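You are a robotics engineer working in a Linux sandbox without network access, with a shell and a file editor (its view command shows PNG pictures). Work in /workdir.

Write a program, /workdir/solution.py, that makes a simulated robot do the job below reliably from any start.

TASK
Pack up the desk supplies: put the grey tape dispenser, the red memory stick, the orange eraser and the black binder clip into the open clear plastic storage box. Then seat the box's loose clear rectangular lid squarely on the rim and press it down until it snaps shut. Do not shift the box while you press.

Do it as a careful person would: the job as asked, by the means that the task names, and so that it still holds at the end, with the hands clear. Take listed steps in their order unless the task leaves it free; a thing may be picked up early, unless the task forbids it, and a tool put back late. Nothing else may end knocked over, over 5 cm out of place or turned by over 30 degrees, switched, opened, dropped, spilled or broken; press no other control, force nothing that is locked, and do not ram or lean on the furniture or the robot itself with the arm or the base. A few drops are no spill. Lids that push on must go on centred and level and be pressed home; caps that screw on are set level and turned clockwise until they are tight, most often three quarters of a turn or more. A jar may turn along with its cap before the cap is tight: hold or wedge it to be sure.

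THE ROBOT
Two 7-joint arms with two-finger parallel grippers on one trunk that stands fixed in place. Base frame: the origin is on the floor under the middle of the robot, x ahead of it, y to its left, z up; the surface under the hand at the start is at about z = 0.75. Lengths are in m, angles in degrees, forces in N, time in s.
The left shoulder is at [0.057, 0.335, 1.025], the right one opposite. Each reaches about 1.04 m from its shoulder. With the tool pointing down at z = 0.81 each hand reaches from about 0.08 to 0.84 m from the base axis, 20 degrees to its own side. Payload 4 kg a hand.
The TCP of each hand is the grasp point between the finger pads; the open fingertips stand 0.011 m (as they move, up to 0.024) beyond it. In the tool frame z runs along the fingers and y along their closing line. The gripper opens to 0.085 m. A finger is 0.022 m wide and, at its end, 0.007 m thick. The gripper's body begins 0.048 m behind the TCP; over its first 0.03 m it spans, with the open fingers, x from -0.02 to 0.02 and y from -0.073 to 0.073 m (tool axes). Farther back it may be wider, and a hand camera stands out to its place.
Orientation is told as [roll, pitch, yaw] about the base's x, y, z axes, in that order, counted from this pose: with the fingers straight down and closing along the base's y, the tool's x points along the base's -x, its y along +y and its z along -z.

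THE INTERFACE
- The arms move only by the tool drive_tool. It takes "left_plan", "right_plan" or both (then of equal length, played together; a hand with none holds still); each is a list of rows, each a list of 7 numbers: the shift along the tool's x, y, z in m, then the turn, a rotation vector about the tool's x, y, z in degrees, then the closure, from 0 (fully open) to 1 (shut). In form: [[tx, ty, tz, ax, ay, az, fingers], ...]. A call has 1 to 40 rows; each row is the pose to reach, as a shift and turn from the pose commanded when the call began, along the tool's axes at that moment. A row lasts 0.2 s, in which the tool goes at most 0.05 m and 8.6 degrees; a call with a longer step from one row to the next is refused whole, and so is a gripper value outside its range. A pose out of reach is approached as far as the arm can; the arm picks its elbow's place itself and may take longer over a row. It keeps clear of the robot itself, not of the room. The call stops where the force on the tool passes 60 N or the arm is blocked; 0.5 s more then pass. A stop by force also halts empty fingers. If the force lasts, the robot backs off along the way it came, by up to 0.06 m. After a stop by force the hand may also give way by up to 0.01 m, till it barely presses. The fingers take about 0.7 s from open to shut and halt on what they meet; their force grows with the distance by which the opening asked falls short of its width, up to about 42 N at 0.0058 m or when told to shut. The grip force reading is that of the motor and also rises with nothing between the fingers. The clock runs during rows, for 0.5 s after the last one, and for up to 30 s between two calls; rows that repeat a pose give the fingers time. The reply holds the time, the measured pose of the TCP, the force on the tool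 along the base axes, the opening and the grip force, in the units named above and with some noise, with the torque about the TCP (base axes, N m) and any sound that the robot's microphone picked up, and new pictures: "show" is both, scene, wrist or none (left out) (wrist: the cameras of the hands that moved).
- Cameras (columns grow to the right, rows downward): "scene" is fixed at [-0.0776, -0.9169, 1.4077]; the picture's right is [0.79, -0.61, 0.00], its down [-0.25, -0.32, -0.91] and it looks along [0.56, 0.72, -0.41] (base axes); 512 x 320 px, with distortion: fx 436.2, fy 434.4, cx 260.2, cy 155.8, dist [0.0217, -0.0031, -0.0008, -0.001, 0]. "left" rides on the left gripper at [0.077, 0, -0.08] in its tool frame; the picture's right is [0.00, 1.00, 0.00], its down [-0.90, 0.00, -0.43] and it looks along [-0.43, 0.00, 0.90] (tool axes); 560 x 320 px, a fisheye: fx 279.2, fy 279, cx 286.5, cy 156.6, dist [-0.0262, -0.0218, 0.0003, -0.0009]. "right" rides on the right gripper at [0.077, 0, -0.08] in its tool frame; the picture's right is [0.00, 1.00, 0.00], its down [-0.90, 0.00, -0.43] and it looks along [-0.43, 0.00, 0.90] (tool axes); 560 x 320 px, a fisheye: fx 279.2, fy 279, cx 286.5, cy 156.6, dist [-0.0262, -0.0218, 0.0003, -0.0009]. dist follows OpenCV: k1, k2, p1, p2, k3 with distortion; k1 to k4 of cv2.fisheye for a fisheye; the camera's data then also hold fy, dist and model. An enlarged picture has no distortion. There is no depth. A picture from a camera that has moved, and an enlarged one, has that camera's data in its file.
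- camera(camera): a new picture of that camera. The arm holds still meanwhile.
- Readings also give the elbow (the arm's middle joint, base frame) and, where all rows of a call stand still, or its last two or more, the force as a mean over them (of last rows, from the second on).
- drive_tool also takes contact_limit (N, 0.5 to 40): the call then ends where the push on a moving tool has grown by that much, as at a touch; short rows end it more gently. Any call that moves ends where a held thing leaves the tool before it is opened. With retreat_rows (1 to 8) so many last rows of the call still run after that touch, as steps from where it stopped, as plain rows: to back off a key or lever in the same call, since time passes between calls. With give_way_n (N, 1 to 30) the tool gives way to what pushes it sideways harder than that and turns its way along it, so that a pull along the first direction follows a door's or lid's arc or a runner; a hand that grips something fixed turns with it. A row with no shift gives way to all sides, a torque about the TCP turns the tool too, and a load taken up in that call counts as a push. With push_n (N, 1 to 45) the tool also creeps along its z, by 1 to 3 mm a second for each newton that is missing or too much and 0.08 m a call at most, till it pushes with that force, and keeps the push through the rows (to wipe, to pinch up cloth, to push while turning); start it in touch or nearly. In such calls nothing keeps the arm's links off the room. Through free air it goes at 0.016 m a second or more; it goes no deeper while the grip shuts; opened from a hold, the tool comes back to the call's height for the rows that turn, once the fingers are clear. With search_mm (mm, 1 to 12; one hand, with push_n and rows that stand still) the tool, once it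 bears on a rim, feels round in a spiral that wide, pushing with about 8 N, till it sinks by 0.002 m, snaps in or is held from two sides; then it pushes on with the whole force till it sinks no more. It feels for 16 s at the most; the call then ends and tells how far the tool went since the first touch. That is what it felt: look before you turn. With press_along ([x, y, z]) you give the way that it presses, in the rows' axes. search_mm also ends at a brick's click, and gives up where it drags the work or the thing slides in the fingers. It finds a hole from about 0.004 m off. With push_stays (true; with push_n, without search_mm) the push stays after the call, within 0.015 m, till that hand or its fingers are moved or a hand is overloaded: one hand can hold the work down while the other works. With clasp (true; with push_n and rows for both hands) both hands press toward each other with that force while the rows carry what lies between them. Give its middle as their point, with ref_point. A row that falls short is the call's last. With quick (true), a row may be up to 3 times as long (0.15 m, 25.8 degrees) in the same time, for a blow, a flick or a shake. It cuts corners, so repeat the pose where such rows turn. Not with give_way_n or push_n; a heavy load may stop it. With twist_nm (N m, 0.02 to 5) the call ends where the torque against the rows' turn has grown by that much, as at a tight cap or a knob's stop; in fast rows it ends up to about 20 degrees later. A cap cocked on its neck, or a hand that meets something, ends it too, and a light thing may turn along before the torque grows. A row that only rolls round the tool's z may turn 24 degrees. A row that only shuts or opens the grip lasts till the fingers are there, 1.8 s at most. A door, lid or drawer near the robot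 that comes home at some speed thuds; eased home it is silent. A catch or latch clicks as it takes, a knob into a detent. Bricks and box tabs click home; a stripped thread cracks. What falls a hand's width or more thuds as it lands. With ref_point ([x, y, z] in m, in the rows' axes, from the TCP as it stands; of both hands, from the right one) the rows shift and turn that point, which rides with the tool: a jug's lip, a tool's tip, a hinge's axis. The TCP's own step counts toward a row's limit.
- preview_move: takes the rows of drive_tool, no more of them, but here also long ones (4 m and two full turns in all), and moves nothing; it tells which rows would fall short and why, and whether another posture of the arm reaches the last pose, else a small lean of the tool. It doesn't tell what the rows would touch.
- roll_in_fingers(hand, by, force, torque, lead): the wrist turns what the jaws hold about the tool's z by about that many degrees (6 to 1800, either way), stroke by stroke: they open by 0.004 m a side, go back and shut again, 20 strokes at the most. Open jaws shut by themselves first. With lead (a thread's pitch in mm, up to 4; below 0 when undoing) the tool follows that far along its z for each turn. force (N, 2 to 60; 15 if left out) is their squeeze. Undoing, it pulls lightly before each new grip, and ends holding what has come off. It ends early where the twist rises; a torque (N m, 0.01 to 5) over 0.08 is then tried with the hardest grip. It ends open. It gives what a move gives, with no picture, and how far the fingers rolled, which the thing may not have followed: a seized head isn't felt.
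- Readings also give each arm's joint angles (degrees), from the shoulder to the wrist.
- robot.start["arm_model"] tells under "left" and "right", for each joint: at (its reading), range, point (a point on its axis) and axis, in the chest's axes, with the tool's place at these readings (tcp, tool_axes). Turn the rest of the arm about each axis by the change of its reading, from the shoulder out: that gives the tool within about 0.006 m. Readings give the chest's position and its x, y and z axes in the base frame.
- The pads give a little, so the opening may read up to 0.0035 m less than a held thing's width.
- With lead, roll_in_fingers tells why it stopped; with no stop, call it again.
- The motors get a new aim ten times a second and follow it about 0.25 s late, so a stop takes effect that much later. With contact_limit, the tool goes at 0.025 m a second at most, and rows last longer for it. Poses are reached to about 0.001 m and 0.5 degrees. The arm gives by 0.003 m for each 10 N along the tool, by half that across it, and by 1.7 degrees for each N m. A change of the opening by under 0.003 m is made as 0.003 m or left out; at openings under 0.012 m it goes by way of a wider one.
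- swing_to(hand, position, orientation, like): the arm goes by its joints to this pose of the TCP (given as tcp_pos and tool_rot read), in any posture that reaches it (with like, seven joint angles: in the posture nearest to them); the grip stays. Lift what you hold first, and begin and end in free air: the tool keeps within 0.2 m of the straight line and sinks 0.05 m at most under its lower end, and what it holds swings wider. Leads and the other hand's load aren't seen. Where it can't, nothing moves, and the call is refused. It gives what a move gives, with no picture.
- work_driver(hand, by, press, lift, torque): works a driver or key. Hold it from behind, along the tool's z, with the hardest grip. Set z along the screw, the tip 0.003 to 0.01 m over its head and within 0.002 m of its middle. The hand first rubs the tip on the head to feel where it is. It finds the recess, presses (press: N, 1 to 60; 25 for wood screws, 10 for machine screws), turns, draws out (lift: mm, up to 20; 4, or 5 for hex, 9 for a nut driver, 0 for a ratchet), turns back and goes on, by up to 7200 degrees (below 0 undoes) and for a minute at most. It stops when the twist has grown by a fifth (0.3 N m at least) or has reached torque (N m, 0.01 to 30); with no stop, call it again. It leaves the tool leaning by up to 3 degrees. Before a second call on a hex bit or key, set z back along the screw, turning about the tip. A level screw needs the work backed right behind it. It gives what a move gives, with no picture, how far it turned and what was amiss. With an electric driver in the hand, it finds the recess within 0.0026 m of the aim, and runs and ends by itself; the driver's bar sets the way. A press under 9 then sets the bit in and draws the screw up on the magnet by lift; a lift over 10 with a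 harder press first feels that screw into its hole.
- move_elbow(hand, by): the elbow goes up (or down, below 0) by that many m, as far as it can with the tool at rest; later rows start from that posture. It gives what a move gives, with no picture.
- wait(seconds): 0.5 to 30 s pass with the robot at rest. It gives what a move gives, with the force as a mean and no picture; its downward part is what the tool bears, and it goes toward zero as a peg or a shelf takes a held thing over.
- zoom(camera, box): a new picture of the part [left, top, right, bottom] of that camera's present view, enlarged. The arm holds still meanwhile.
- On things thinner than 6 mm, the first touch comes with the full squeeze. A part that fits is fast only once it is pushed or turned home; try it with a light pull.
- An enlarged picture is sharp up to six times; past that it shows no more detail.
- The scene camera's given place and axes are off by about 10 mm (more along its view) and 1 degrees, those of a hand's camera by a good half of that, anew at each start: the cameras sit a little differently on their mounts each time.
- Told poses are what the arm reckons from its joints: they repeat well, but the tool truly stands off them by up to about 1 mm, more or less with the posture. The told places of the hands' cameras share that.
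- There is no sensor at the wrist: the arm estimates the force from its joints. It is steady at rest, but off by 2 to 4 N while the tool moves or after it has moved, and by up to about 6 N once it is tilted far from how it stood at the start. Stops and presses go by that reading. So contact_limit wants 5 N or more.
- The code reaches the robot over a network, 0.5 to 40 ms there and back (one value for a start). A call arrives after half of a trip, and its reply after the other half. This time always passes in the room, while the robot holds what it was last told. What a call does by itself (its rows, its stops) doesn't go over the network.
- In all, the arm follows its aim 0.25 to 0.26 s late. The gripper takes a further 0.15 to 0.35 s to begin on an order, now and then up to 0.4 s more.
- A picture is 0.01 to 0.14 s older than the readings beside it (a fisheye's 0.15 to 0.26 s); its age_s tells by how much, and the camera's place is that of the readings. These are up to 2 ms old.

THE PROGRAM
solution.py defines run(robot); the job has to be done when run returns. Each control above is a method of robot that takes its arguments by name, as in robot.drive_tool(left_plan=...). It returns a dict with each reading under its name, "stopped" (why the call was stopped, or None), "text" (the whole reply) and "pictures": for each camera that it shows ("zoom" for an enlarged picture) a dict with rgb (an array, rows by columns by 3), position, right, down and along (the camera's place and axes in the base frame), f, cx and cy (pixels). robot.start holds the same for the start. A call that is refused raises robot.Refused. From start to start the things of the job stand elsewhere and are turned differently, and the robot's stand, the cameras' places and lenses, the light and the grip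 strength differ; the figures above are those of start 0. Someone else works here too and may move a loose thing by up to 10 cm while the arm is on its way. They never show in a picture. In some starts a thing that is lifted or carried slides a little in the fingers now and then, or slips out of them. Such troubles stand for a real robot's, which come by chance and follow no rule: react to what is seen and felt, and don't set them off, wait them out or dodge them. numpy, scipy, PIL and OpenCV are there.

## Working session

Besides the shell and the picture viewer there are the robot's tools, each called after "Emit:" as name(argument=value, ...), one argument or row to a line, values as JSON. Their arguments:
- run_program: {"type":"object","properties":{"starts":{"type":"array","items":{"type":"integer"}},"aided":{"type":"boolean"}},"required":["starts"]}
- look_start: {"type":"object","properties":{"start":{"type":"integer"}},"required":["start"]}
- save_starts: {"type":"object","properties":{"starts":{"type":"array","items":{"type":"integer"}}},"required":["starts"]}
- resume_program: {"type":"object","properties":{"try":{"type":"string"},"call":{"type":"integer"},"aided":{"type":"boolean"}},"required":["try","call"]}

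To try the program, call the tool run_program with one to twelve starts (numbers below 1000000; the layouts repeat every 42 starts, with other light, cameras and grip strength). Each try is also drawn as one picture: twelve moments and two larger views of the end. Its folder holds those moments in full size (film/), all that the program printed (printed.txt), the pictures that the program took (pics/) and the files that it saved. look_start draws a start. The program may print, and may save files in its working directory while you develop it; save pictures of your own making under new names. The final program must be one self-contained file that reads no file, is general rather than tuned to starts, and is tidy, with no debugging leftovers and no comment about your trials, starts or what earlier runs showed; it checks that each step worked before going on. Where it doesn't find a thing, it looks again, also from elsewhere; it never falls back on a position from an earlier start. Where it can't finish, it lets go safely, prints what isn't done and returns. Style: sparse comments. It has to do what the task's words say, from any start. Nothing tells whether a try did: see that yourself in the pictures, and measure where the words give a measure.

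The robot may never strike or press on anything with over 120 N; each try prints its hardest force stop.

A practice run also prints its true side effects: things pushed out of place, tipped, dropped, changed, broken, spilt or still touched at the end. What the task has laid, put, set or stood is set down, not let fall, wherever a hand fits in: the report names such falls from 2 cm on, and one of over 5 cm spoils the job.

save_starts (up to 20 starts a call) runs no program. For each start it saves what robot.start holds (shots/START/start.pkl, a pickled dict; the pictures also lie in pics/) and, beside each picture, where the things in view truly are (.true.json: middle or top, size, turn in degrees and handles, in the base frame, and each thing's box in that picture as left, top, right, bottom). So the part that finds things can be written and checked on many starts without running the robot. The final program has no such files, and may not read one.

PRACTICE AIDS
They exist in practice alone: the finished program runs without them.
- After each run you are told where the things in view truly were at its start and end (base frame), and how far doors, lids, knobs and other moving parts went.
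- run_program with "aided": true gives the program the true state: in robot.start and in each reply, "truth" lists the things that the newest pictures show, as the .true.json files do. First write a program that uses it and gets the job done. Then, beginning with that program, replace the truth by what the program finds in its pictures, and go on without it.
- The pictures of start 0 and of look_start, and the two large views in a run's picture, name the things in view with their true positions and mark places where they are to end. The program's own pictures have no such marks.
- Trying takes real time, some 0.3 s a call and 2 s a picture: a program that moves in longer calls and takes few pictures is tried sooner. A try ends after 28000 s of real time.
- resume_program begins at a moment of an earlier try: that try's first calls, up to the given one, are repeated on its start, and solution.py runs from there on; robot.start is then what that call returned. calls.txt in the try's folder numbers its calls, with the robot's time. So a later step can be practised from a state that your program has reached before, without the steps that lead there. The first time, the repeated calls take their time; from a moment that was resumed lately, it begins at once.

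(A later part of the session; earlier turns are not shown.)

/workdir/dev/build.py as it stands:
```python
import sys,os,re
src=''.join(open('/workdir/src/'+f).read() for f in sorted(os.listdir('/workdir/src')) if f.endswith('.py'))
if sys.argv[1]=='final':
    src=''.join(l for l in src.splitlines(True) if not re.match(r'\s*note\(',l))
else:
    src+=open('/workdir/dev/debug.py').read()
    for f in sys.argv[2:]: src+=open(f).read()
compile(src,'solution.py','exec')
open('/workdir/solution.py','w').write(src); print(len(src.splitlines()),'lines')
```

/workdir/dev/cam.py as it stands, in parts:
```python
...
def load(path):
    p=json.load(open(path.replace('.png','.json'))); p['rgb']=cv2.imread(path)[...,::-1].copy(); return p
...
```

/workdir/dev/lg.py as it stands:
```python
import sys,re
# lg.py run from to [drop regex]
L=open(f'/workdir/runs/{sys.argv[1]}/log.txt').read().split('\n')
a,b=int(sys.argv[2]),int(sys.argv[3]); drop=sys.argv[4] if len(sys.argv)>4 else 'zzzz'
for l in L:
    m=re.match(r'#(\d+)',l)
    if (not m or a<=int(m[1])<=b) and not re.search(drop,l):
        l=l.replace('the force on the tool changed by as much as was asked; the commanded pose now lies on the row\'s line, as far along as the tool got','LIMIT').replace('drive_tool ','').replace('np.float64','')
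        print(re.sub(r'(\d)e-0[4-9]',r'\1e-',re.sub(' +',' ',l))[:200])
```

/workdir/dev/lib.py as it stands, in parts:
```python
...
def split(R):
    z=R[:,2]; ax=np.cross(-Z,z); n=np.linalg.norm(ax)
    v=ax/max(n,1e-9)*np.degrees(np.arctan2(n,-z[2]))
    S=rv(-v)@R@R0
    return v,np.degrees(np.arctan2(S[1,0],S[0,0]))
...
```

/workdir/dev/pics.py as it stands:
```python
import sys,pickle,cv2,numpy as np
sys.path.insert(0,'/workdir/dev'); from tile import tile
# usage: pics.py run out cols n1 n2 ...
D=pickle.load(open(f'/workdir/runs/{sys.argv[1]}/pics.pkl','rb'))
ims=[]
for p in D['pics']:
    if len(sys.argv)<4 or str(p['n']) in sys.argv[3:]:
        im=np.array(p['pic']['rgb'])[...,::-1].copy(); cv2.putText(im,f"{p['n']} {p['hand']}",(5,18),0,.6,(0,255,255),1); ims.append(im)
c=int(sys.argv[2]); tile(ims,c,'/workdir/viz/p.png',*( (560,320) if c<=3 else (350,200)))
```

Emit:
run_program(
  starts=[112,116,117,118,119,120,121,122,123,124,136,137],
  aided=true,
)

```text
start 112: the program ran to its end; ended at 414 s after 182 calls; force stops 0; side effects: none; picture: runs/047_start112/film.png
truly, at the start (base frame, m): tape dispenser middle [0.547, -0.467, 0.786], turned 127.0 degrees; storage box middle [0.711, -0.122, 0.801], turned -158.0 degrees; memory stick middle [0.623, 0.105, 0.755], turned -71.0 degrees; eraser middle [0.559, -0.344, 0.756], turned -102.0 degrees; binder clip middle [0.547, 0.126, 0.758], turned -50.0 degrees
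truly, at the end (base frame, m): tape dispenser middle [0.675, -0.095, 0.79], turned -159.0 degrees; storage box middle [0.71, -0.12, 0.801], turned -159.0 degrees; memory stick middle [0.791, -0.121, 0.759], turned -85.0 degrees; eraser middle [0.73, -0.145, 0.76], turned 111.0 degrees; binder clip middle [0.675, -0.162, 0.762], turned -162.0 degrees
truly, parts that move: stapler arm turns from -22 (shut) to 0 (open) degrees: -22 at the start, -22 to -22 on the way, -22 at the end; clip box lid turns from 0 (shut) to 150 (open) degrees: -0 at the start, -0 to -0 on the way, -0 at the end; clear report folder cover flap turns from 0 (shut) to 180 (open) degrees: -0 at the start, -0 to -0 on the way, -0 at the end; display book cover flap turns from 0 (shut) to 180 (open) degrees: -0 at the start, -0 to -0 on the way, -0 at the end; left cable flap turns from 0 (shut) to 100 (open) degrees: -0 at the start, -0 to -0 on the way, -0 at the end
The box is packed and shut.
calls 182 pics 47 cpu 35

start 116: the program ran to its end; ended at 452 s after 200 calls; force stops 0; side effects: none; picture: runs/047_start116/film.png
truly, at the start (base frame, m): tape dispenser middle [0.729, -0.435, 0.786], turned 35.0 degrees; storage box middle [0.676, -0.025, 0.801], turned 81.0 degrees; memory stick middle [0.579, 0.19, 0.755], turned -171.0 degrees; eraser middle [0.591, -0.219, 0.756], turned -27.0 degrees; binder clip middle [0.584, 0.27, 0.758], turned 114.0 degrees
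truly, at the end (base frame, m): tape dispenser middle [0.63, -0.043, 0.79], turned -100.0 degrees; storage box middle [0.67, -0.024, 0.801], turned 80.0 degrees; memory stick middle [0.71, 0.029, 0.759], turned -90.0 degrees; eraser middle [0.696, -0.044, 0.76], turned -10.0 degrees; binder clip middle [0.696, -0.084, 0.762], turned 104.0 degrees
truly, parts that move: stapler arm turns from -22 (shut) to 0 (open) degrees: -22 at the start, -22 to -22 on the way, -22 at the end; clip box lid turns from 0 (shut) to 150 (open) degrees: -0 at the start, -0 to -0 on the way, -0 at the end; clear report folder cover flap turns from 0 (shut) to 180 (open) degrees: -0 at the start, -0 to -0 on the way, -0 at the end
The box is packed and shut.
calls 200 pics 43 cpu 33

start 117: the program ran to its end; ended at 389 s after 169 calls; force stops 0; side effects: none; picture: runs/047_start117/film.png
truly, at the start (base frame, m): tape dispenser middle [0.561, -0.374, 0.786], turned -32.0 degrees; storage box middle [0.695, -0.033, 0.801], turned -2.0 degrees; memory stick middle [0.616, 0.201, 0.755], turned -87.0 degrees; eraser middle [0.68, -0.162, 0.756], turned 66.0 degrees; binder clip middle [0.627, 0.348, 0.758], turned -111.0 degrees
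truly, at the end (base frame, m): tape dispenser middle [0.671, -0.069, 0.79], turned -3.0 degrees; storage box middle [0.694, -0.032, 0.801], turned -2.0 degrees; memory stick middle [0.768, -0.009, 0.759], turned 61.0 degrees; eraser middle [0.722, -0.002, 0.76], turned -91.0 degrees; clear report folder cover flap middle [0.643, -0.626, 0.754], turned to -0.0 degrees (shut 0.0, open 180.0); report folder middle [0.643, -0.627, 0.753], turned 90.0 degrees
truly, parts that move: clear report folder cover flap turns from 0 (shut) to 180 (open) degrees: -0 at the start, -0 to -0 on the way, -0 at the end; stapler arm turns from -22 (shut) to 0 (open) degrees: -22 at the start, -22 to -22 on the way, -22 at the end; clip box lid turns from 0 (shut) to 150 (open) degrees: -0 at the start, -0 to -0 on the way, -0 at the end; display book cover flap turns from 0 (shut) to 180 (open) degrees: -0 at the start, -0 to -0 on the way, -0 at the end; left cable flap turns from 0 (shut) to 100 (open) degrees: -0 at the start, -0 to -0 on the way, -0 at the end
The box is packed and shut.
calls 169 pics 44 cpu 31

start 118: the program ran to its end; ended at 440 s after 196 calls; force stops 0; side effects: none; picture: runs/047_start118/film.png
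truly, at the start (base frame, m): tape dispenser middle [0.64, -0.367, 0.786], turned 150.0 degrees; storage box middle [0.809, -0.074, 0.801], turned -4.0 degrees; memory stick middle [0.678, 0.145, 0.755], turned 117.0 degrees; eraser middle [0.559, -0.096, 0.756], turned 29.0 degrees; binder clip middle [0.573, 0.389, 0.758], turned 7.0 degrees
truly, at the end (base frame, m): tape dispenser middle [0.785, -0.11, 0.79], turned 177.0 degrees; storage box middle [0.812, -0.075, 0.801], turned -3.0 degrees; memory stick middle [0.813, -0.046, 0.759], turned 93.0 degrees; eraser middle [0.885, -0.048, 0.76], turned 96.0 degrees; binder clip middle [0.863, -0.049, 0.767], turned -177.0 degrees
truly, parts that move: stapler arm turns from -22 (shut) to 0 (open) degrees: -22 at the start, -22 to -22 on the way, -22 at the end; clip box lid turns from 0 (shut) to 150 (open) degrees: -0 at the start, -0 to -0 on the way, -0 at the end; clear report folder cover flap turns from 0 (shut) to 180 (open) degrees: -0 at the start, -0 to -0 on the way, -0 at the end; left cable flap turns from 0 (shut) to 100 (open) degrees: -0 at the start, -0 to -0 on the way, -0 at the end
The box is packed and shut.
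calls 196 pics 51 cpu 40

start 119: the program ran to its end; ended at 476 s after 202 calls; force stops 0; side effects: none; picture: runs/047_start119/film.png
truly, at the start (base frame, m): tape dispenser middle [0.716, -0.213, 0.786], turned -111.0 degrees; storage box middle [0.776, 0.007, 0.801], turned -172.0 degrees; memory stick middle [0.739, 0.211, 0.755], turned -102.0 degrees; eraser middle [0.621, 0.02, 0.756], turned 84.0 degrees; binder clip middle [0.581, 0.301, 0.758], turned -92.0 degrees
truly, at the end (base frame, m): tape dispenser middle [0.758, -0.033, 0.79], turned -172.0 degrees; storage box middle [0.777, 0.006, 0.801], turned -172.0 degrees; memory stick middle [0.843, 0.045, 0.759], turned -96.0 degrees; eraser middle [0.784, 0.044, 0.76], turned 0.0 degrees; binder clip middle [0.768, 0.03, 0.77], turned 10.0 degrees
truly, parts that move: stapler arm turns from -22 (shut) to 0 (open) degrees: -22 at the start, -22 to -22 on the way, -22 at the end; clip box lid turns from 0 (shut) to 150 (open) degrees: -0 at the start, -0 to -0 on the way, -0 at the end; clear report folder cover flap turns from 0 (shut) to 180 (open) degrees: -0 at the start, -0 to -0 on the way, -0 at the end
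The box is packed and shut.
calls 202 pics 49 cpu 38

start 120: the program ran to its end; ended at 317 s after 139 calls; force stops 0; side effects: none; picture: runs/047_start120/film.png
truly, at the start (base frame, m): tape dispenser middle [0.653, -0.429, 0.786], turned 116.0 degrees; storage box middle [0.585, -0.061, 0.801], turned -118.0 degrees; memory stick middle [0.577, 0.159, 0.755], turned 3.0 degrees; eraser middle [0.5, -0.265, 0.756], turned -148.0 degrees; binder clip middle [0.528, 0.366, 0.758], turned 21.0 degrees
truly, at the end (base frame, m): tape dispenser middle [0.541, -0.066, 0.79], turned -118.0 degrees; storage box middle [0.584, -0.061, 0.801], turned -118.0 degrees; memory stick middle [0.642, -0.003, 0.759], turned 171.0 degrees; eraser middle [0.618, -0.061, 0.76], turned -28.0 degrees; binder clip middle [0.583, -0.125, 0.762], turned -122.0 degrees
truly, parts that move: stapler arm turns from -22 (shut) to 0 (open) degrees: -22 at the start, -22 to -22 on the way, -22 at the end; clip box lid turns from 0 (shut) to 150 (open) degrees: -0 at the start, -0 to -0 on the way, -0 at the end; clear report folder cover flap turns from 0 (shut) to 180 (open) degrees: -0 at the start, -0 to -0 on the way, -0 at the end; left cable flap turns from 0 (shut) to 100 (open) degrees: -0 at the start, -0 to -0 on the way, -0 at the end
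The box is packed and shut.
calls 139 pics 38 cpu 26

start 121: the program ran to its end; ended at 457 s after 208 calls; force stops 0; side effects: none; picture: runs/047_start121/film.png
truly, at the start (base frame, m): tape dispenser middle [0.529, -0.268, 0.786], turned 76.0 degrees; storage box middle [0.762, 0.023, 0.801], turned 23.0 degrees; memory stick middle [0.533, 0.156, 0.755], turned -77.0 degrees; eraser middle [0.599, 0.042, 0.756], turned -81.0 degrees; binder clip middle [0.695, 0.391, 0.758], turned 91.0 degrees
truly, at the end (base frame, m): tape dispenser middle [0.754, -0.022, 0.79], turned -156.0 degrees; storage box middle [0.763, 0.022, 0.801], turned 24.0 degrees; memory stick middle [0.821, 0.079, 0.759], turned -78.0 degrees; eraser middle [0.755, 0.049, 0.76], turned 20.0 degrees; binder clip middle [0.742, 0.033, 0.771], turned 23.0 degrees; clear report folder cover flap middle [0.643, -0.626, 0.754], turned to -0.0 degrees (shut 0.0, open 180.0); report folder middle [0.643, -0.627, 0.753], turned 90.0 degrees
truly, parts that move: clear report folder cover flap turns from 0 (shut) to 180 (open) degrees: -0 at the start, -0 to -0 on the way, -0 at the end; stapler arm turns from -22 (shut) to 0 (open) degrees: -22 at the start, -22 to -22 on the way, -22 at the end; clip box lid turns from 0 (shut) to 150 (open) degrees: -0 at the start, -0 to -0 on the way, -0 at the end; left cable flap turns from 0 (shut) to 100 (open) degrees: -0 at the start, -0 to -0 on the way, -0 at the end
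The box is packed and shut.
calls 208 pics 49 cpu 31

start 122: the program ran to its end; ended at 471 s after 196 calls; force stops 0; side effects: none; picture: runs/047_start122/film.png
truly, at the start (base frame, m): tape dispenser middle [0.563, -0.372, 0.786], turned -85.0 degrees; storage box middle [0.799, -0.07, 0.801], turned 143.0 degrees; memory stick middle [0.53, 0.29, 0.755], turned -137.0 degrees; eraser middle [0.533, -0.19, 0.756], turned -20.0 degrees; binder clip middle [0.579, 0.179, 0.758], turned -54.0 degrees
truly, at the end (base frame, m): tape dispenser middle [0.764, -0.089, 0.79], turned -37.0 degrees; storage box middle [0.799, -0.069, 0.801], turned 143.0 degrees; memory stick middle [0.814, -0.039, 0.759], turned 56.0 degrees; eraser middle [0.868, -0.083, 0.76], turned -15.0 degrees; binder clip middle [0.862, -0.068, 0.771], turned 152.0 degrees
truly, parts that move: stapler arm turns from -22 (shut) to 0 (open) degrees: -22 at the start, -22 to -22 on the way, -22 at the end; clip box lid turns from 0 (shut) to 150 (open) degrees: -0 at the start, -0 to -0 on the way, -0 at the end; clear report folder cover flap turns from 0 (shut) to 180 (open) degrees: -0 at the start, -0 to -0 on the way, -0 at the end; left cable flap turns from 0 (shut) to 100 (open) degrees: -0 at the start, -0 to -0 on the way, -0 at the end
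The box is packed and shut.
calls 196 pics 43 cpu 32

start 123: the program ran to its end; ended at 410 s after 181 calls; force stops 0; side effects: none; picture: runs/047_start123/film.png
truly, at the start (base frame, m): tape dispenser middle [0.556, -0.242, 0.786], turned 118.0 degrees; storage box middle [0.758, -0.05, 0.801], turned 113.0 degrees; memory stick middle [0.694, 0.293, 0.755], turned 83.0 degrees; eraser middle [0.501, -0.092, 0.756], turned 48.0 degrees; binder clip middle [0.526, 0.261, 0.758], turned 82.0 degrees
truly, at the end (base frame, m): tape dispenser middle [0.711, -0.044, 0.79], turned 114.0 degrees; storage box middle [0.755, -0.052, 0.801], turned 114.0 degrees; memory stick middle [0.784, -0.04, 0.759], turned 26.0 degrees; eraser middle [0.802, -0.098, 0.76], turned -57.0 degrees; binder clip middle [0.774, -0.008, 0.762], turned 102.0 degrees
truly, parts that move: stapler arm turns from -22 (shut) to 0 (open) degrees: -22 at the start, -22 to -22 on the way, -22 at the end; clip box lid turns from 0 (shut) to 150 (open) degrees: -0 at the start, -0 to -0 on the way, -0 at the end; clear report folder cover flap turns from 0 (shut) to 180 (open) degrees: -0 at the start, -0 to -0 on the way, -0 at the end
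The box is packed and shut.
calls 181 pics 40 cpu 26

start 124: the program ran to its end; ended at 403 s after 181 calls; force stops 0; side effects: none; picture: runs/047_start124/film.png
truly, at the start (base frame, m): tape dispenser middle [0.59, -0.418, 0.786], turned 146.0 degrees; storage box middle [0.699, -0.197, 0.801], turned 76.0 degrees; memory stick middle [0.615, 0.313, 0.755], turned -167.0 degrees; eraser middle [0.549, -0.186, 0.756], turned 45.0 degrees; binder clip middle [0.606, 0.238, 0.758], turned -56.0 degrees
truly, at the end (base frame, m): tape dispenser middle [0.659, -0.211, 0.79], turned 77.0 degrees; storage box middle [0.699, -0.197, 0.801], turned 76.0 degrees; memory stick middle [0.753, -0.142, 0.759], turned 63.0 degrees; eraser middle [0.726, -0.231, 0.76], turned 71.0 degrees; binder clip middle [0.742, -0.207, 0.773], turned 76.0 degrees; box lid middle [0.699, -0.198, 0.851], turned -104.0 degrees
truly, parts that move: stapler arm turns from -22 (shut) to 0 (open) degrees: -22 at the start, -22 to -22 on the way, -22 at the end; clip box lid turns from 0 (shut) to 150 (open) degrees: -0 at the start, -0 to -0 on the way, -0 at the end; clear report folder cover flap turns from 0 (shut) to 180 (open) degrees: -0 at the start, -0 to -0 on the way, -0 at the end; display book cover flap turns from 0 (shut) to 180 (open) degrees: -0 at the start, -0 to -0 on the way, -0 at the end
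The box is packed and shut.
calls 181 pics 41 cpu 29

start 136: the program ran to its end; ended at 480 s after 209 calls; force stops 0; side effects: none; picture: runs/047_start136/film.png
truly, at the start (base frame, m): tape dispenser middle [0.601, -0.413, 0.786], turned -111.0 degrees; storage box middle [0.82, -0.133, 0.801], turned -2.0 degrees; memory stick middle [0.581, 0.094, 0.755], turned -101.0 degrees; eraser middle [0.798, -0.257, 0.756], turned 178.0 degrees; binder clip middle [0.661, 0.361, 0.758], turned 94.0 degrees
truly, at the end (base frame, m): tape dispenser middle [0.797, -0.165, 0.79], turned 178.0 degrees; storage box middle [0.821, -0.129, 0.801], turned -2.0 degrees; memory stick middle [0.812, -0.099, 0.759], turned -92.0 degrees; eraser middle [0.899, -0.106, 0.76], turned -104.0 degrees; binder clip middle [0.861, -0.095, 0.762], turned 178.0 degrees
truly, parts that move: stapler arm turns from -22 (shut) to 0 (open) degrees: -22 at the start, -22 to -22 on the way, -22 at the end; clip box lid turns from 0 (shut) to 150 (open) degrees: -0 at the start, -0 to -0 on the way, -0 at the end; clear report folder cover flap turns from 0 (shut) to 180 (open) degrees: -0 at the start, -0 to -0 on the way, -0 at the end; display book cover flap turns from 0 (shut) to 180 (open) degrees: -0 at the start, -0 to -0 on the way, -0 at the end; left cable flap turns from 0 (shut) to 100 (open) degrees: -0 at the start, -0 to -0 on the way, -0 at the end
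The box is packed and shut.
calls 209 pics 50 cpu 48

start 137: the program ran to its end; ended at 391 s after 176 calls; force stops 0; side effects: none; picture: runs/047_start137/film.png
truly, at the start (base frame, m): tape dispenser middle [0.698, -0.345, 0.786], turned 20.0 degrees; storage box middle [0.793, -0.102, 0.801], turned -165.0 degrees; memory stick middle [0.533, 0.178, 0.755], turned -106.0 degrees; eraser middle [0.492, -0.152, 0.756], turned -103.0 degrees; binder clip middle [0.695, 0.333, 0.758], turned -138.0 degrees
truly, at the end (base frame, m): tape dispenser middle [0.786, -0.144, 0.79], turned 14.0 degrees; storage box middle [0.792, -0.103, 0.801], turned -165.0 degrees; memory stick middle [0.861, -0.057, 0.759], turned -78.0 degrees; eraser middle [0.791, -0.072, 0.76], turned 105.0 degrees; binder clip middle [0.752, -0.088, 0.762], turned 19.0 degrees
truly, parts that move: stapler arm turns from -22 (shut) to 0 (open) degrees: -22 at the start, -22 to -22 on the way, -22 at the end; clip box lid turns from 0 (shut) to 150 (open) degrees: -0 at the start, -0 to -0 on the way, -0 at the end; clear report folder cover flap turns from 0 (shut) to 180 (open) degrees: -0 at the start, -0 to -0 on the way, -0 at the end; left cable flap turns from 0 (shut) to 100 (open) degrees: -0 at the start, -0 to -0 on the way, -0 at the end
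The box is packed and shut.
calls 176 pics 47 cpu 32
```

```bash
cd /workdir; grep "binder" runs/047_start117/log.txt | tail -7 | cut -c1-160; grep -H "NOT TAKEN" runs/047*/log.txt | cut -c6-; grep -h "FINAL box lid" runs/047*/log.txt | cut -c20-; python dev/odd.py 047 150 | grep -v "square up\|last lid\|^$\|WRIST" | cut -c1-170 | head -60
```

```text
#103 t222 in hand binder clip 0 0.6287 0.3472 338.7 0.7500 True
#105 t223    TRUE binder clip [0.624, 0.349, 0.886] -112 tilt 0 [0.877, 0.894]
#106 t225    TRUE binder clip [0.676, 0.004, 0.896] -2 tilt 24 [0.877, 0.915]
#108 t233    TRUE binder clip [0.681, -0.003, 0.775] -2 tilt 24 [0.756, 0.794]
#108 t239 put 0.0010 0.0318 [-0.2 -1.4 0.7] <binder 0.681,-0.001,87 err 0.4,1.5,-1.0>
#109 t239    TRUE binder clip [0.681, -0.003, 0.762] -1.0000 tilt 0 [0.754, 0.771]
#113 t250 close look binder clip <binder 0.682,-0.002,89 err 0.6,0.5,0.1> 0.0326
047_start112/log.txt:#103 t224 NOT TAKEN binder clip False 0.5487 0.1282 41.63 0.7500
047_start118/log.txt:#64 t137 NOT TAKEN memory stick False 0.6759 0.1454 116.5 0.7500
047_start119/log.txt:#83 t176 NOT TAKEN eraser True 0.6229 0.0204 85.59 0.7500
id [0.71, -0.12, 0.851] -159.0 0 [0.846, 0.856]
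id [0.67, -0.023, 0.851] -100.0 0 [0.846, 0.856]
id [0.694, -0.032, 0.851] 179.0 0 [0.846, 0.856]
id [0.812, -0.075, 0.851] 177.0 0 [0.846, 0.856]
id [0.777, 0.006, 0.851] -172.0 0 [0.846, 0.856]
id [0.584, -0.061, 0.851] -118.0 0 [0.846, 0.856]
id [0.762, 0.021, 0.851] -157.0 0 [0.846, 0.856]
id [0.799, -0.069, 0.851] -37.0 0 [0.846, 0.856]
id [0.755, -0.051, 0.851] -66.0 0 [0.846, 0.856]
id [0.699, -0.198, 0.851] -104.0 0 [0.846, 0.856]
id [0.82, -0.129, 0.851] 177.0 0 [0.846, 0.856]
id [0.792, -0.103, 0.851] -165.0 0 [0.846, 0.856]
== 047_start112
#103 t224 gripped 0.0000 0.0320 <binder 0.549,0.128,42 err -80.3,23.2,-6.4>
== 047_start116
#39 t87 put 0.0041 0.0581 [-1.5 0.2 -0.3] <tape d 0.674,-0.051,-99 err 0.0,-0.4,0.3>
#49 t114 SAYS stopped in row 6 (right hand): the held thing left the tool; the commanded pose is now the measured one (r [0.63 -0.0766 0.849] [2.4 -1 
== 047_start117
== 047_start118
#64 t137 gripped 0.0000 0.0190 <memory 0.676,0.145,117 err 10.9,52.4,-4.5>
== 047_start119
== 047_start120
== 047_start121
== 047_start122
== 047_start123
== 047_start124
== 047_start136
#77 t159 plan eraser right 0 -0.0329 -0.0043 
#111 t237 plan binder clip left 0 -0.0096 0.0028 
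== 047_start137
#36 t70 SAYS stopped in row 5 (right hand): the held thing left the tool; the commanded pose is now the measured one (r [0.692 -0.345 0.87] [-0.2 0.3 
#45 t89 SAYS stopped in row 7 (right hand): the held thing left the tool; the commanded pose is now the measured one (r [0.695 -0.343 0.901] [1.1 -0.4
```

View /workdir/runs/047_start117/film.png

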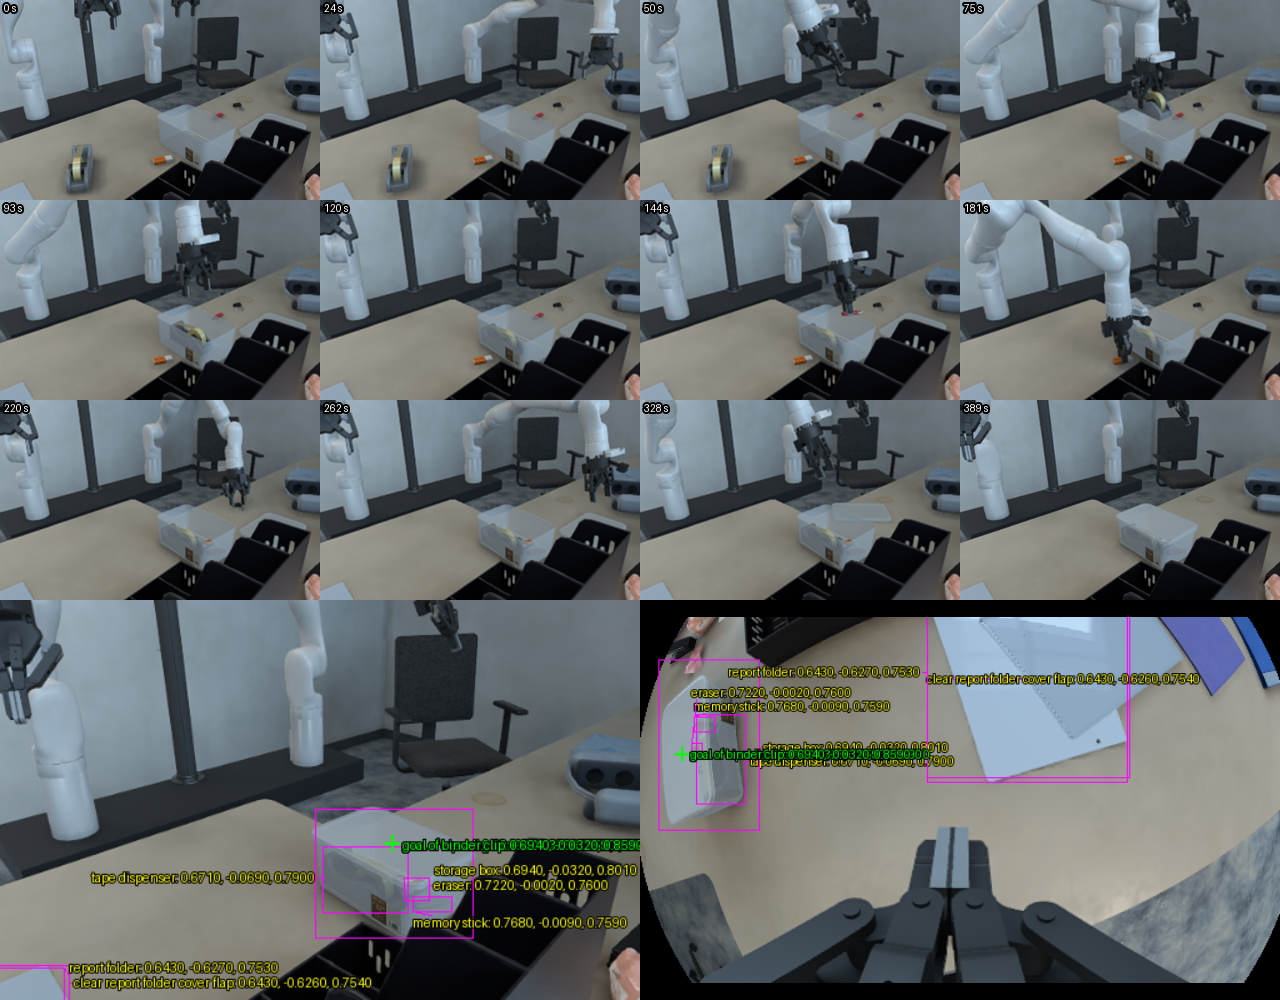

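```bash
cd /workdir; python dev/lg.py 047_start119 77 92 | cut -c1-170; echo; python dev/lg.py 047_start116 43 68 | cut -c1-230; echo; python dev/lg.py 047_start137 29 58 | cut -c1-230; python dev/pics.py 047_start119 2 79 83 | tail -1
```

```text
#79 t167 pre-grasp <eraser 0.622,0.020,85 err 1.3,0.1,1.0> 0.1191
#82 t176 gripped 0.0625 0.0620 <eraser 0.623,0.020,86 err 1.9,0.4,1.6>
#83 t176 NOT TAKEN eraser True 0.6229 0.0204 85.59 0.7500
#88 t187 close look eraser <eraser 0.623,0.021,87 err 1.8,1.1,1.8> 0.0905
#88 t187 plan eraser right 90 0.0103 0.0126 [0.29 -13.5 0.02 0 0 0.04 0.23 -5.69 19.9 -17.3 0.4 -0]


#43 t94 close look tape dispenser <tape d 0.674,-0.052,-99 err 0.4,-1.4,0.0> 0.0000
#43 t94 follow box <storag 0.676,-0.026,81 err 0.2,-1.5,0.3> 0.8679
#43 t94 room <tape d 0.674,-0.052,-99 err 0.4,-1.4,0.0> 0.0022 0.0375 right 0.0041 [0.33 -4.84 0.39 0.03 0.2 -0.1 0.24 180 -1.8 -2.38 0.73 -0.02]
#47 t111 gripped 0.0192 0.0190 <tape d 0.674,-0.052,-99 err 0.4,-1.4,0.0>
#47 t111 in hand tape dispenser 0 0.6744 -0.0524 261 0.7540 False
#48 t111 TRUE tape dispenser [0.674, -0.052, 0.795] -99 tilt 0 [0.758, 0.831]
#49 t112 TRUE tape dispenser [0.648, -0.046, 0.79] -100 tilt 0 [0.754, 0.826]
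#49 t112 TRUE storage box [0.671, -0.024, 0.801] 80 tilt 0 [0.75, 0.852]
#49 t114 SAYS stopped in row 6 (right hand): the held thing left the tool; the commanded pose is now the measured one (r [0.63 -0.0766 0.849] [2.4 -1 2.2] [32 50 17 68 -17 61 -111])
#53 t121 close look tape dispenser <tape d 0.648,-0.046,-101 err -0.4,-0.3,-1.0> 0.0000
#53 t121 follow box <storag 0.671,-0.025,80 err 0.2,-1.0,0.3> 0.8868
#53 t121 room <tape d 0.648,-0.046,-101 err -0.4,-0.3,-1.0> 0.0196 0.0375 right 0.0040 [0.17 2.13 -0.11 0.03 0.12 -0.11 0.24 180 1.78 -2.5 0.01 -0.01]
#57 t139 gripped 0.0192 0.0190 <tape d 0.648,-0.046,-101 err 0.6,-0.3,0.0>
#57 t139 in hand tape dispenser 0 0.6476 -0.0463 259 0.7540 False
#58 t139 TRUE tape dispenser [0.646, -0.046, 0.794] -101 tilt 0 [0.757, 0.83]
#59 t140 TRUE tape dispenser [0.629, -0.043, 0.801] -100 tilt 3 [0.761, 0.841]
#60 t141 TRUE tape dispenser [0.629, -0.043, 0.794] -100 tilt 3 [0.754, 0.834]
#61 t142 TRUE tape dispenser [0.63, -0.043, 0.79] -100 tilt 0 [0.754, 0.826]
#64 t149 close look tape dispenser <tape d 0.629,-0.044,-101 err -1.1,-1.2,-1.0> 0.0000
#64 t149 follow box <storag 0.671,-0.025,80 err 0.5,-1.3,-0.1> 0.9057
#64 t149 room <tape d 0.629,-0.044,-101 err -1.1,-1.2,-1.0> 0.0377 0.0377 right 0.0040 [0.98 -2.36 2.06 0.03 0.11 -0.11 0.24 180 1.28 -2.67 0.62 -0.02]
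#67 t159 close look memory stick <memory 0.578,0.190,-171 err -0.5,0.4,0.3> 0.0507
#67 t159 plan memory stick left 0 0.0168 0.0112 [0.63 -3.89 -0.11 -0.02 0.19 0.27 -0.18 178 5.56 -17.7 0.22 -0]


#29 t57 close look tape dispenser <tape d 0.698,-0.344,20 err -0.2,0.8,0.0> 0.0000
#29 t57 plan tape dispenser right 0 0.0140 0.0061 [0.4 8.96 0.1 0 0.59 -0.09 0.01 0.26 0.8 0.27 0.52 -0.02]
#31 t60 pre-grasp <tape d 0.700,-0.344,19 err 1.6,1.2,-1.0> 0.0000
#34 t69 gripped 0.0581 0.0580 <tape d 0.698,-0.344,20 err -0.2,0.8,0.0>
#35 t69 in hand tape dispenser 0 0.6978 -0.3442 20 0.7500 True
#36 t69 TRUE tape dispenser [0.696, -0.342, 0.786] 20 tilt 0 [0.75, 0.822]
#36 t70 SAYS stopped in row 5 (right hand): the held thing left the tool; the commanded pose is now the measured one (r [0.692 -0.345 0.87] [-0.2 0.3 -0.1] [-13 48 -20 69 14 56 14])
#38 t73 outline right <storag 0.792,-0.102,15 err -0.6,-0.3,0.1> 0.9811
#40 t75 close look tape dispenser <tape d 0.694,-0.342,20 err -1.5,0.3,0.0> 0.0000
#40 t75 plan tape dispenser right 0 0.0105 0.0059 [0.37 18.1 1.09 0 0.02 0.04 0.01 -0.05 1.7 0.53 0.82 -0.02]
#44 t87 gripped 0.0581 0.0580 <tape d 0.694,-0.342,20 err -1.5,0.3,0.0>
#44 t87 in hand tape dispenser 0 0.6945 -0.3417 20 0.7500 False
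#45 t87 TRUE tape dispenser [0.688, -0.323, 0.786] 23 tilt 0 [0.75, 0.822]
#45 t89 SAYS stopped in row 7 (right hand): the held thing left the tool; the commanded pose is now the measured one (r [0.695 -0.343 0.901] [1.1 -0.4 1.7] [-19 43 -24 78 12 46 16])
#47 t91 outline right <storag 0.792,-0.102,15 err -0.9,-0.2,0.1> 0.9717
#49 t93 close look tape dispenser <tape d 0.686,-0.322,24 err -1.6,1.0,1.0> 0.0000
#49 t93 plan tape dispenser right 0 0.0096 0.0079 [0.24 9.13 0.33 0 0.04 -0.07 -0.01 -29.9 3.43 -1.07 0.68 -0]
#51 t96 pre-grasp <tape d 0.690,-0.321,23 err 2.0,1.6,0.0> 0.0000
#54 t105 gripped 0.0581 0.0580 <tape d 0.686,-0.322,24 err -1.6,1.0,1.0>
#55 t105 in hand tape dispenser 0 0.6864 -0.3220 24 0.7500 True
#56 t105 TRUE tape dispenser [0.688, -0.322, 0.912] 23 tilt 0 [0.876, 0.948]
#57 t107 TRUE tape dispenser [0.765, -0.109, 0.914] -15 tilt 3 [0.876, 0.952]
#58 t110 moved? <storag 0.793,-0.102,15 err -0.0,0.4,0.2> 0.3019 0.3208 0.0013
```

View /workdir/viz/p.png

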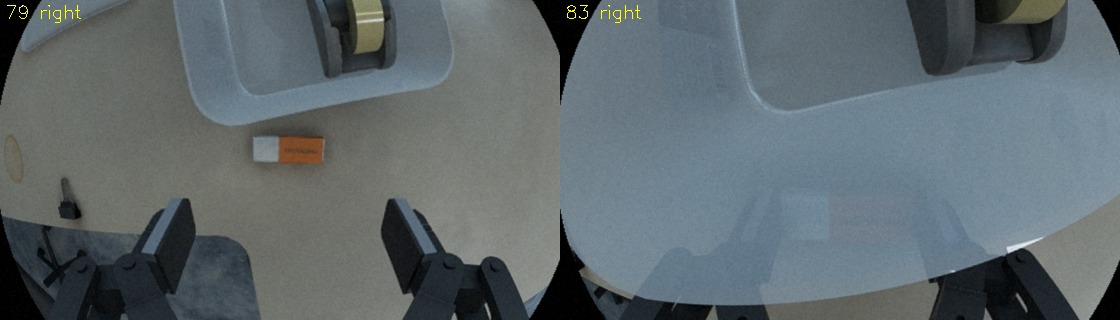

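```bash
cd /workdir; cat > dev/shiftp.py <<'E'
import glob,pickle,re,numpy as np,sys
out=[]
for f in sorted(glob.glob('/workdir/runs/0*/log.txt')):
    if f.split('/')[3]<'037': continue
    T=open(f).read(); m=re.search(r'FINAL storage box \[(\S+), (\S+), \S+\] (\S+)',T)
    if not m or 'pressed' not in T: continue
    D=pickle.load(open(f.replace('log.txt','pics.pkl'),'rb'))
    n=int(re.search(r'#(\d+) t\d+ pressed',T)[1])
    p=[p for p in D['pics'] if p['n']<n][-1]; b=p['truth']['storage box']; b0=D['pics'][0]['truth']['storage box']
    e=np.array([float(m[1]),float(m[2])])
    out.append((round(np.linalg.norm(e-b['centre'][:2])*1e3,1),float(m[3])-b['yaw'],round(np.linalg.norm(e-b0['centre'][:2])*1e3,1),f.split('/')[3]))
print(len(out)); print(sorted(out)[::-1][:8]); print(sorted(out,key=lambda o:-o[2])[:8])
E
python dev/shiftp.py
```

```text
51
[(np.float64(3.6), 0.0, np.float64(4.5), '043_start41'), (np.float64(2.2), 0.0, np.float64(7.1), '038_start46'), (np.float64(2.2), 0.0, np.float64(3.2), '047_start118'), (np.float64(2.2), 0.0, np.float64(3.0), '043_start99'), (np.float64(2.2), 0.0, np.float64(2.0), '039_start59'), (np.float64(1.4), 0.0, np.float64(3.2), '046_start134'), (np.float64(1.4), 0.0, np.float64(3.2), '038_start52'), (np.float64(1.4), 0.0, np.float64(3.0), '046_start83')]
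[(np.float64(0.0), 0.0, np.float64(49.8), '042_start32'), (np.float64(2.2), 0.0, np.float64(7.1), '038_start46'), (np.float64(0.0), 0.0, np.float64(6.1), '047_start116'), (np.float64(1.0), 0.0, np.float64(5.0), '038_start50'), (np.float64(3.6), 0.0, np.float64(4.5), '043_start41'), (np.float64(1.0), 0.0, np.float64(4.1), '047_start136'), (np.float64(1.0), 0.0, np.float64(3.6), '039_start54'), (np.float64(1.0), 0.0, np.float64(3.6), '046_start71')]
```

```bash
cd /workdir; cp -r src src_bak047; python dev/build.py final; awk 'length>124' solution.py; python - <<'E'
import ast,re,collections
src=open('/workdir/solution.py').read(); t=ast.parse(src)
loads=collections.Counter(n.id for n in ast.walk(t) if isinstance(n,ast.Name) and isinstance(n.ctx,ast.Load))
attrs=collections.Counter(n.attr for n in ast.walk(t) if isinstance(n,ast.Attribute) and isinstance(n.ctx,ast.Load))
for n in ast.walk(t):
    if isinstance(n,(ast.FunctionDef,ast.ClassDef)) and not loads[n.name] and not attrs[n.name] and n.name not in('run','__init__'): print('unused def',n.name)
    if isinstance(n,ast.Attribute) and isinstance(n.ctx,ast.Store) and not attrs[n.attr]: print('unused attr',n.attr)
    if isinstance(n,ast.Name) and isinstance(n.ctx,ast.Store) and not loads[n.id] and not attrs[n.id] and n.id!='_': print('unused name',n.id,n.lineno)
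    if isinstance(n,ast.FunctionDef):
        st={m.id for m in ast.walk(n) if isinstance(m,ast.Name) and isinstance(m.ctx,ast.Store)}|{a.arg for a in n.args.args}
        ld={m.id for m in ast.walk(n) if isinstance(m,ast.Name) and isinstance(m.ctx,ast.Load)}
        if st-ld-{'_','self'}: print(n.name,st-ld-{'_','self'})
print([l for l in src.splitlines() if l.strip().startswith('#')])
print(len(re.findall(r'\n\n\n\n',src)), [ (i+1) for i,l in enumerate(src.splitlines()) if l.startswith('# ---') and src.splitlines()[i-2]!=''])
print(re.findall(r'open\(|truth|pickle|import \w+',src))
E
```

```text
1623 lines
['# ---------------------------------------------------------------- geometry', '# ---------------------------------------------------------------- arms', "# ---------------------------------------------------------------- things and the hand's shape", '# ---------------------------------------------------------------- seeing', "# The patch at each small item's rear end: its longer and shorter side, and the height it is seen at.", '# ---------------------------------------------------------------- planning a pick and a put', "# The width between the pads, their turn from the item's sides, their places along it and the fingertips' height.", "# ---------------------------------------------------------------- planning the lid's way", "# A clasp spans the lid's length, width or a diagonal, with both cameras on the left (0) or right (180).", '# ---------------------------------------------------------------- getting about and finding things', '# ---------------------------------------------------------------- packing', '# ---------------------------------------------------------------- closing']
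1 [190, 874]
['import namedtuple', 'import product', 'import cv2', 'import numpy', 'import ndimage', 'import least_squares', 'import Rotation']
```

```bash
cd /workdir; python - <<'E'
s=open('dev/build.py').read()
s=s.replace("compile(src,","src=re.sub(r'\\n+(# -{20})',r'\\n\\n\\n\\1',src)\ncompile(src,")
open('dev/build.py','w').write(s)
E
python dev/build.py final; cp solution.py final_v2.py; grep -n -B3 "^# -----" solution.py | sed -n 1,20p | cut -c1-90; python -c "
import random; random.seed(5); l=list(range(42)); random.shuffle(l); print([k+42*random.randrange(50,20000) for k in l])"
```

```text
1624 lines
24-FULL_OPENING, PAD_HALF_WIDTH = 0.085, 0.011
25-
26-
27:# ---------------------------------------------------------------- geometry
--
102-    return np.minimum.reduce([stretch - span, span - 0.33, slack * 0.002])
103-
104-
105:# ---------------------------------------------------------------- arms
--
187-        return arrived
188-
189-
190:# ---------------------------------------------------------------- things and the hand
--
297-    return np.vstack(hand_parts(width))
298-
299-
300:# ---------------------------------------------------------------- seeing
--
[275825, 744224, 283945, 252088, 273082, 529515, 413317, 31771, 499211, 573128, 230510, 202639, 365168, 91737, 458838, 416810, 832128, 808788, 6725, 822326, 467137, 92952, 428652, 491176, 423336, 663760, 436691, 256380, 664388, 652455, 244517, 80537, 354655, 33568, 494301, 558489, 26993, 757723, 578541, 506080, 520060, 798291]
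```

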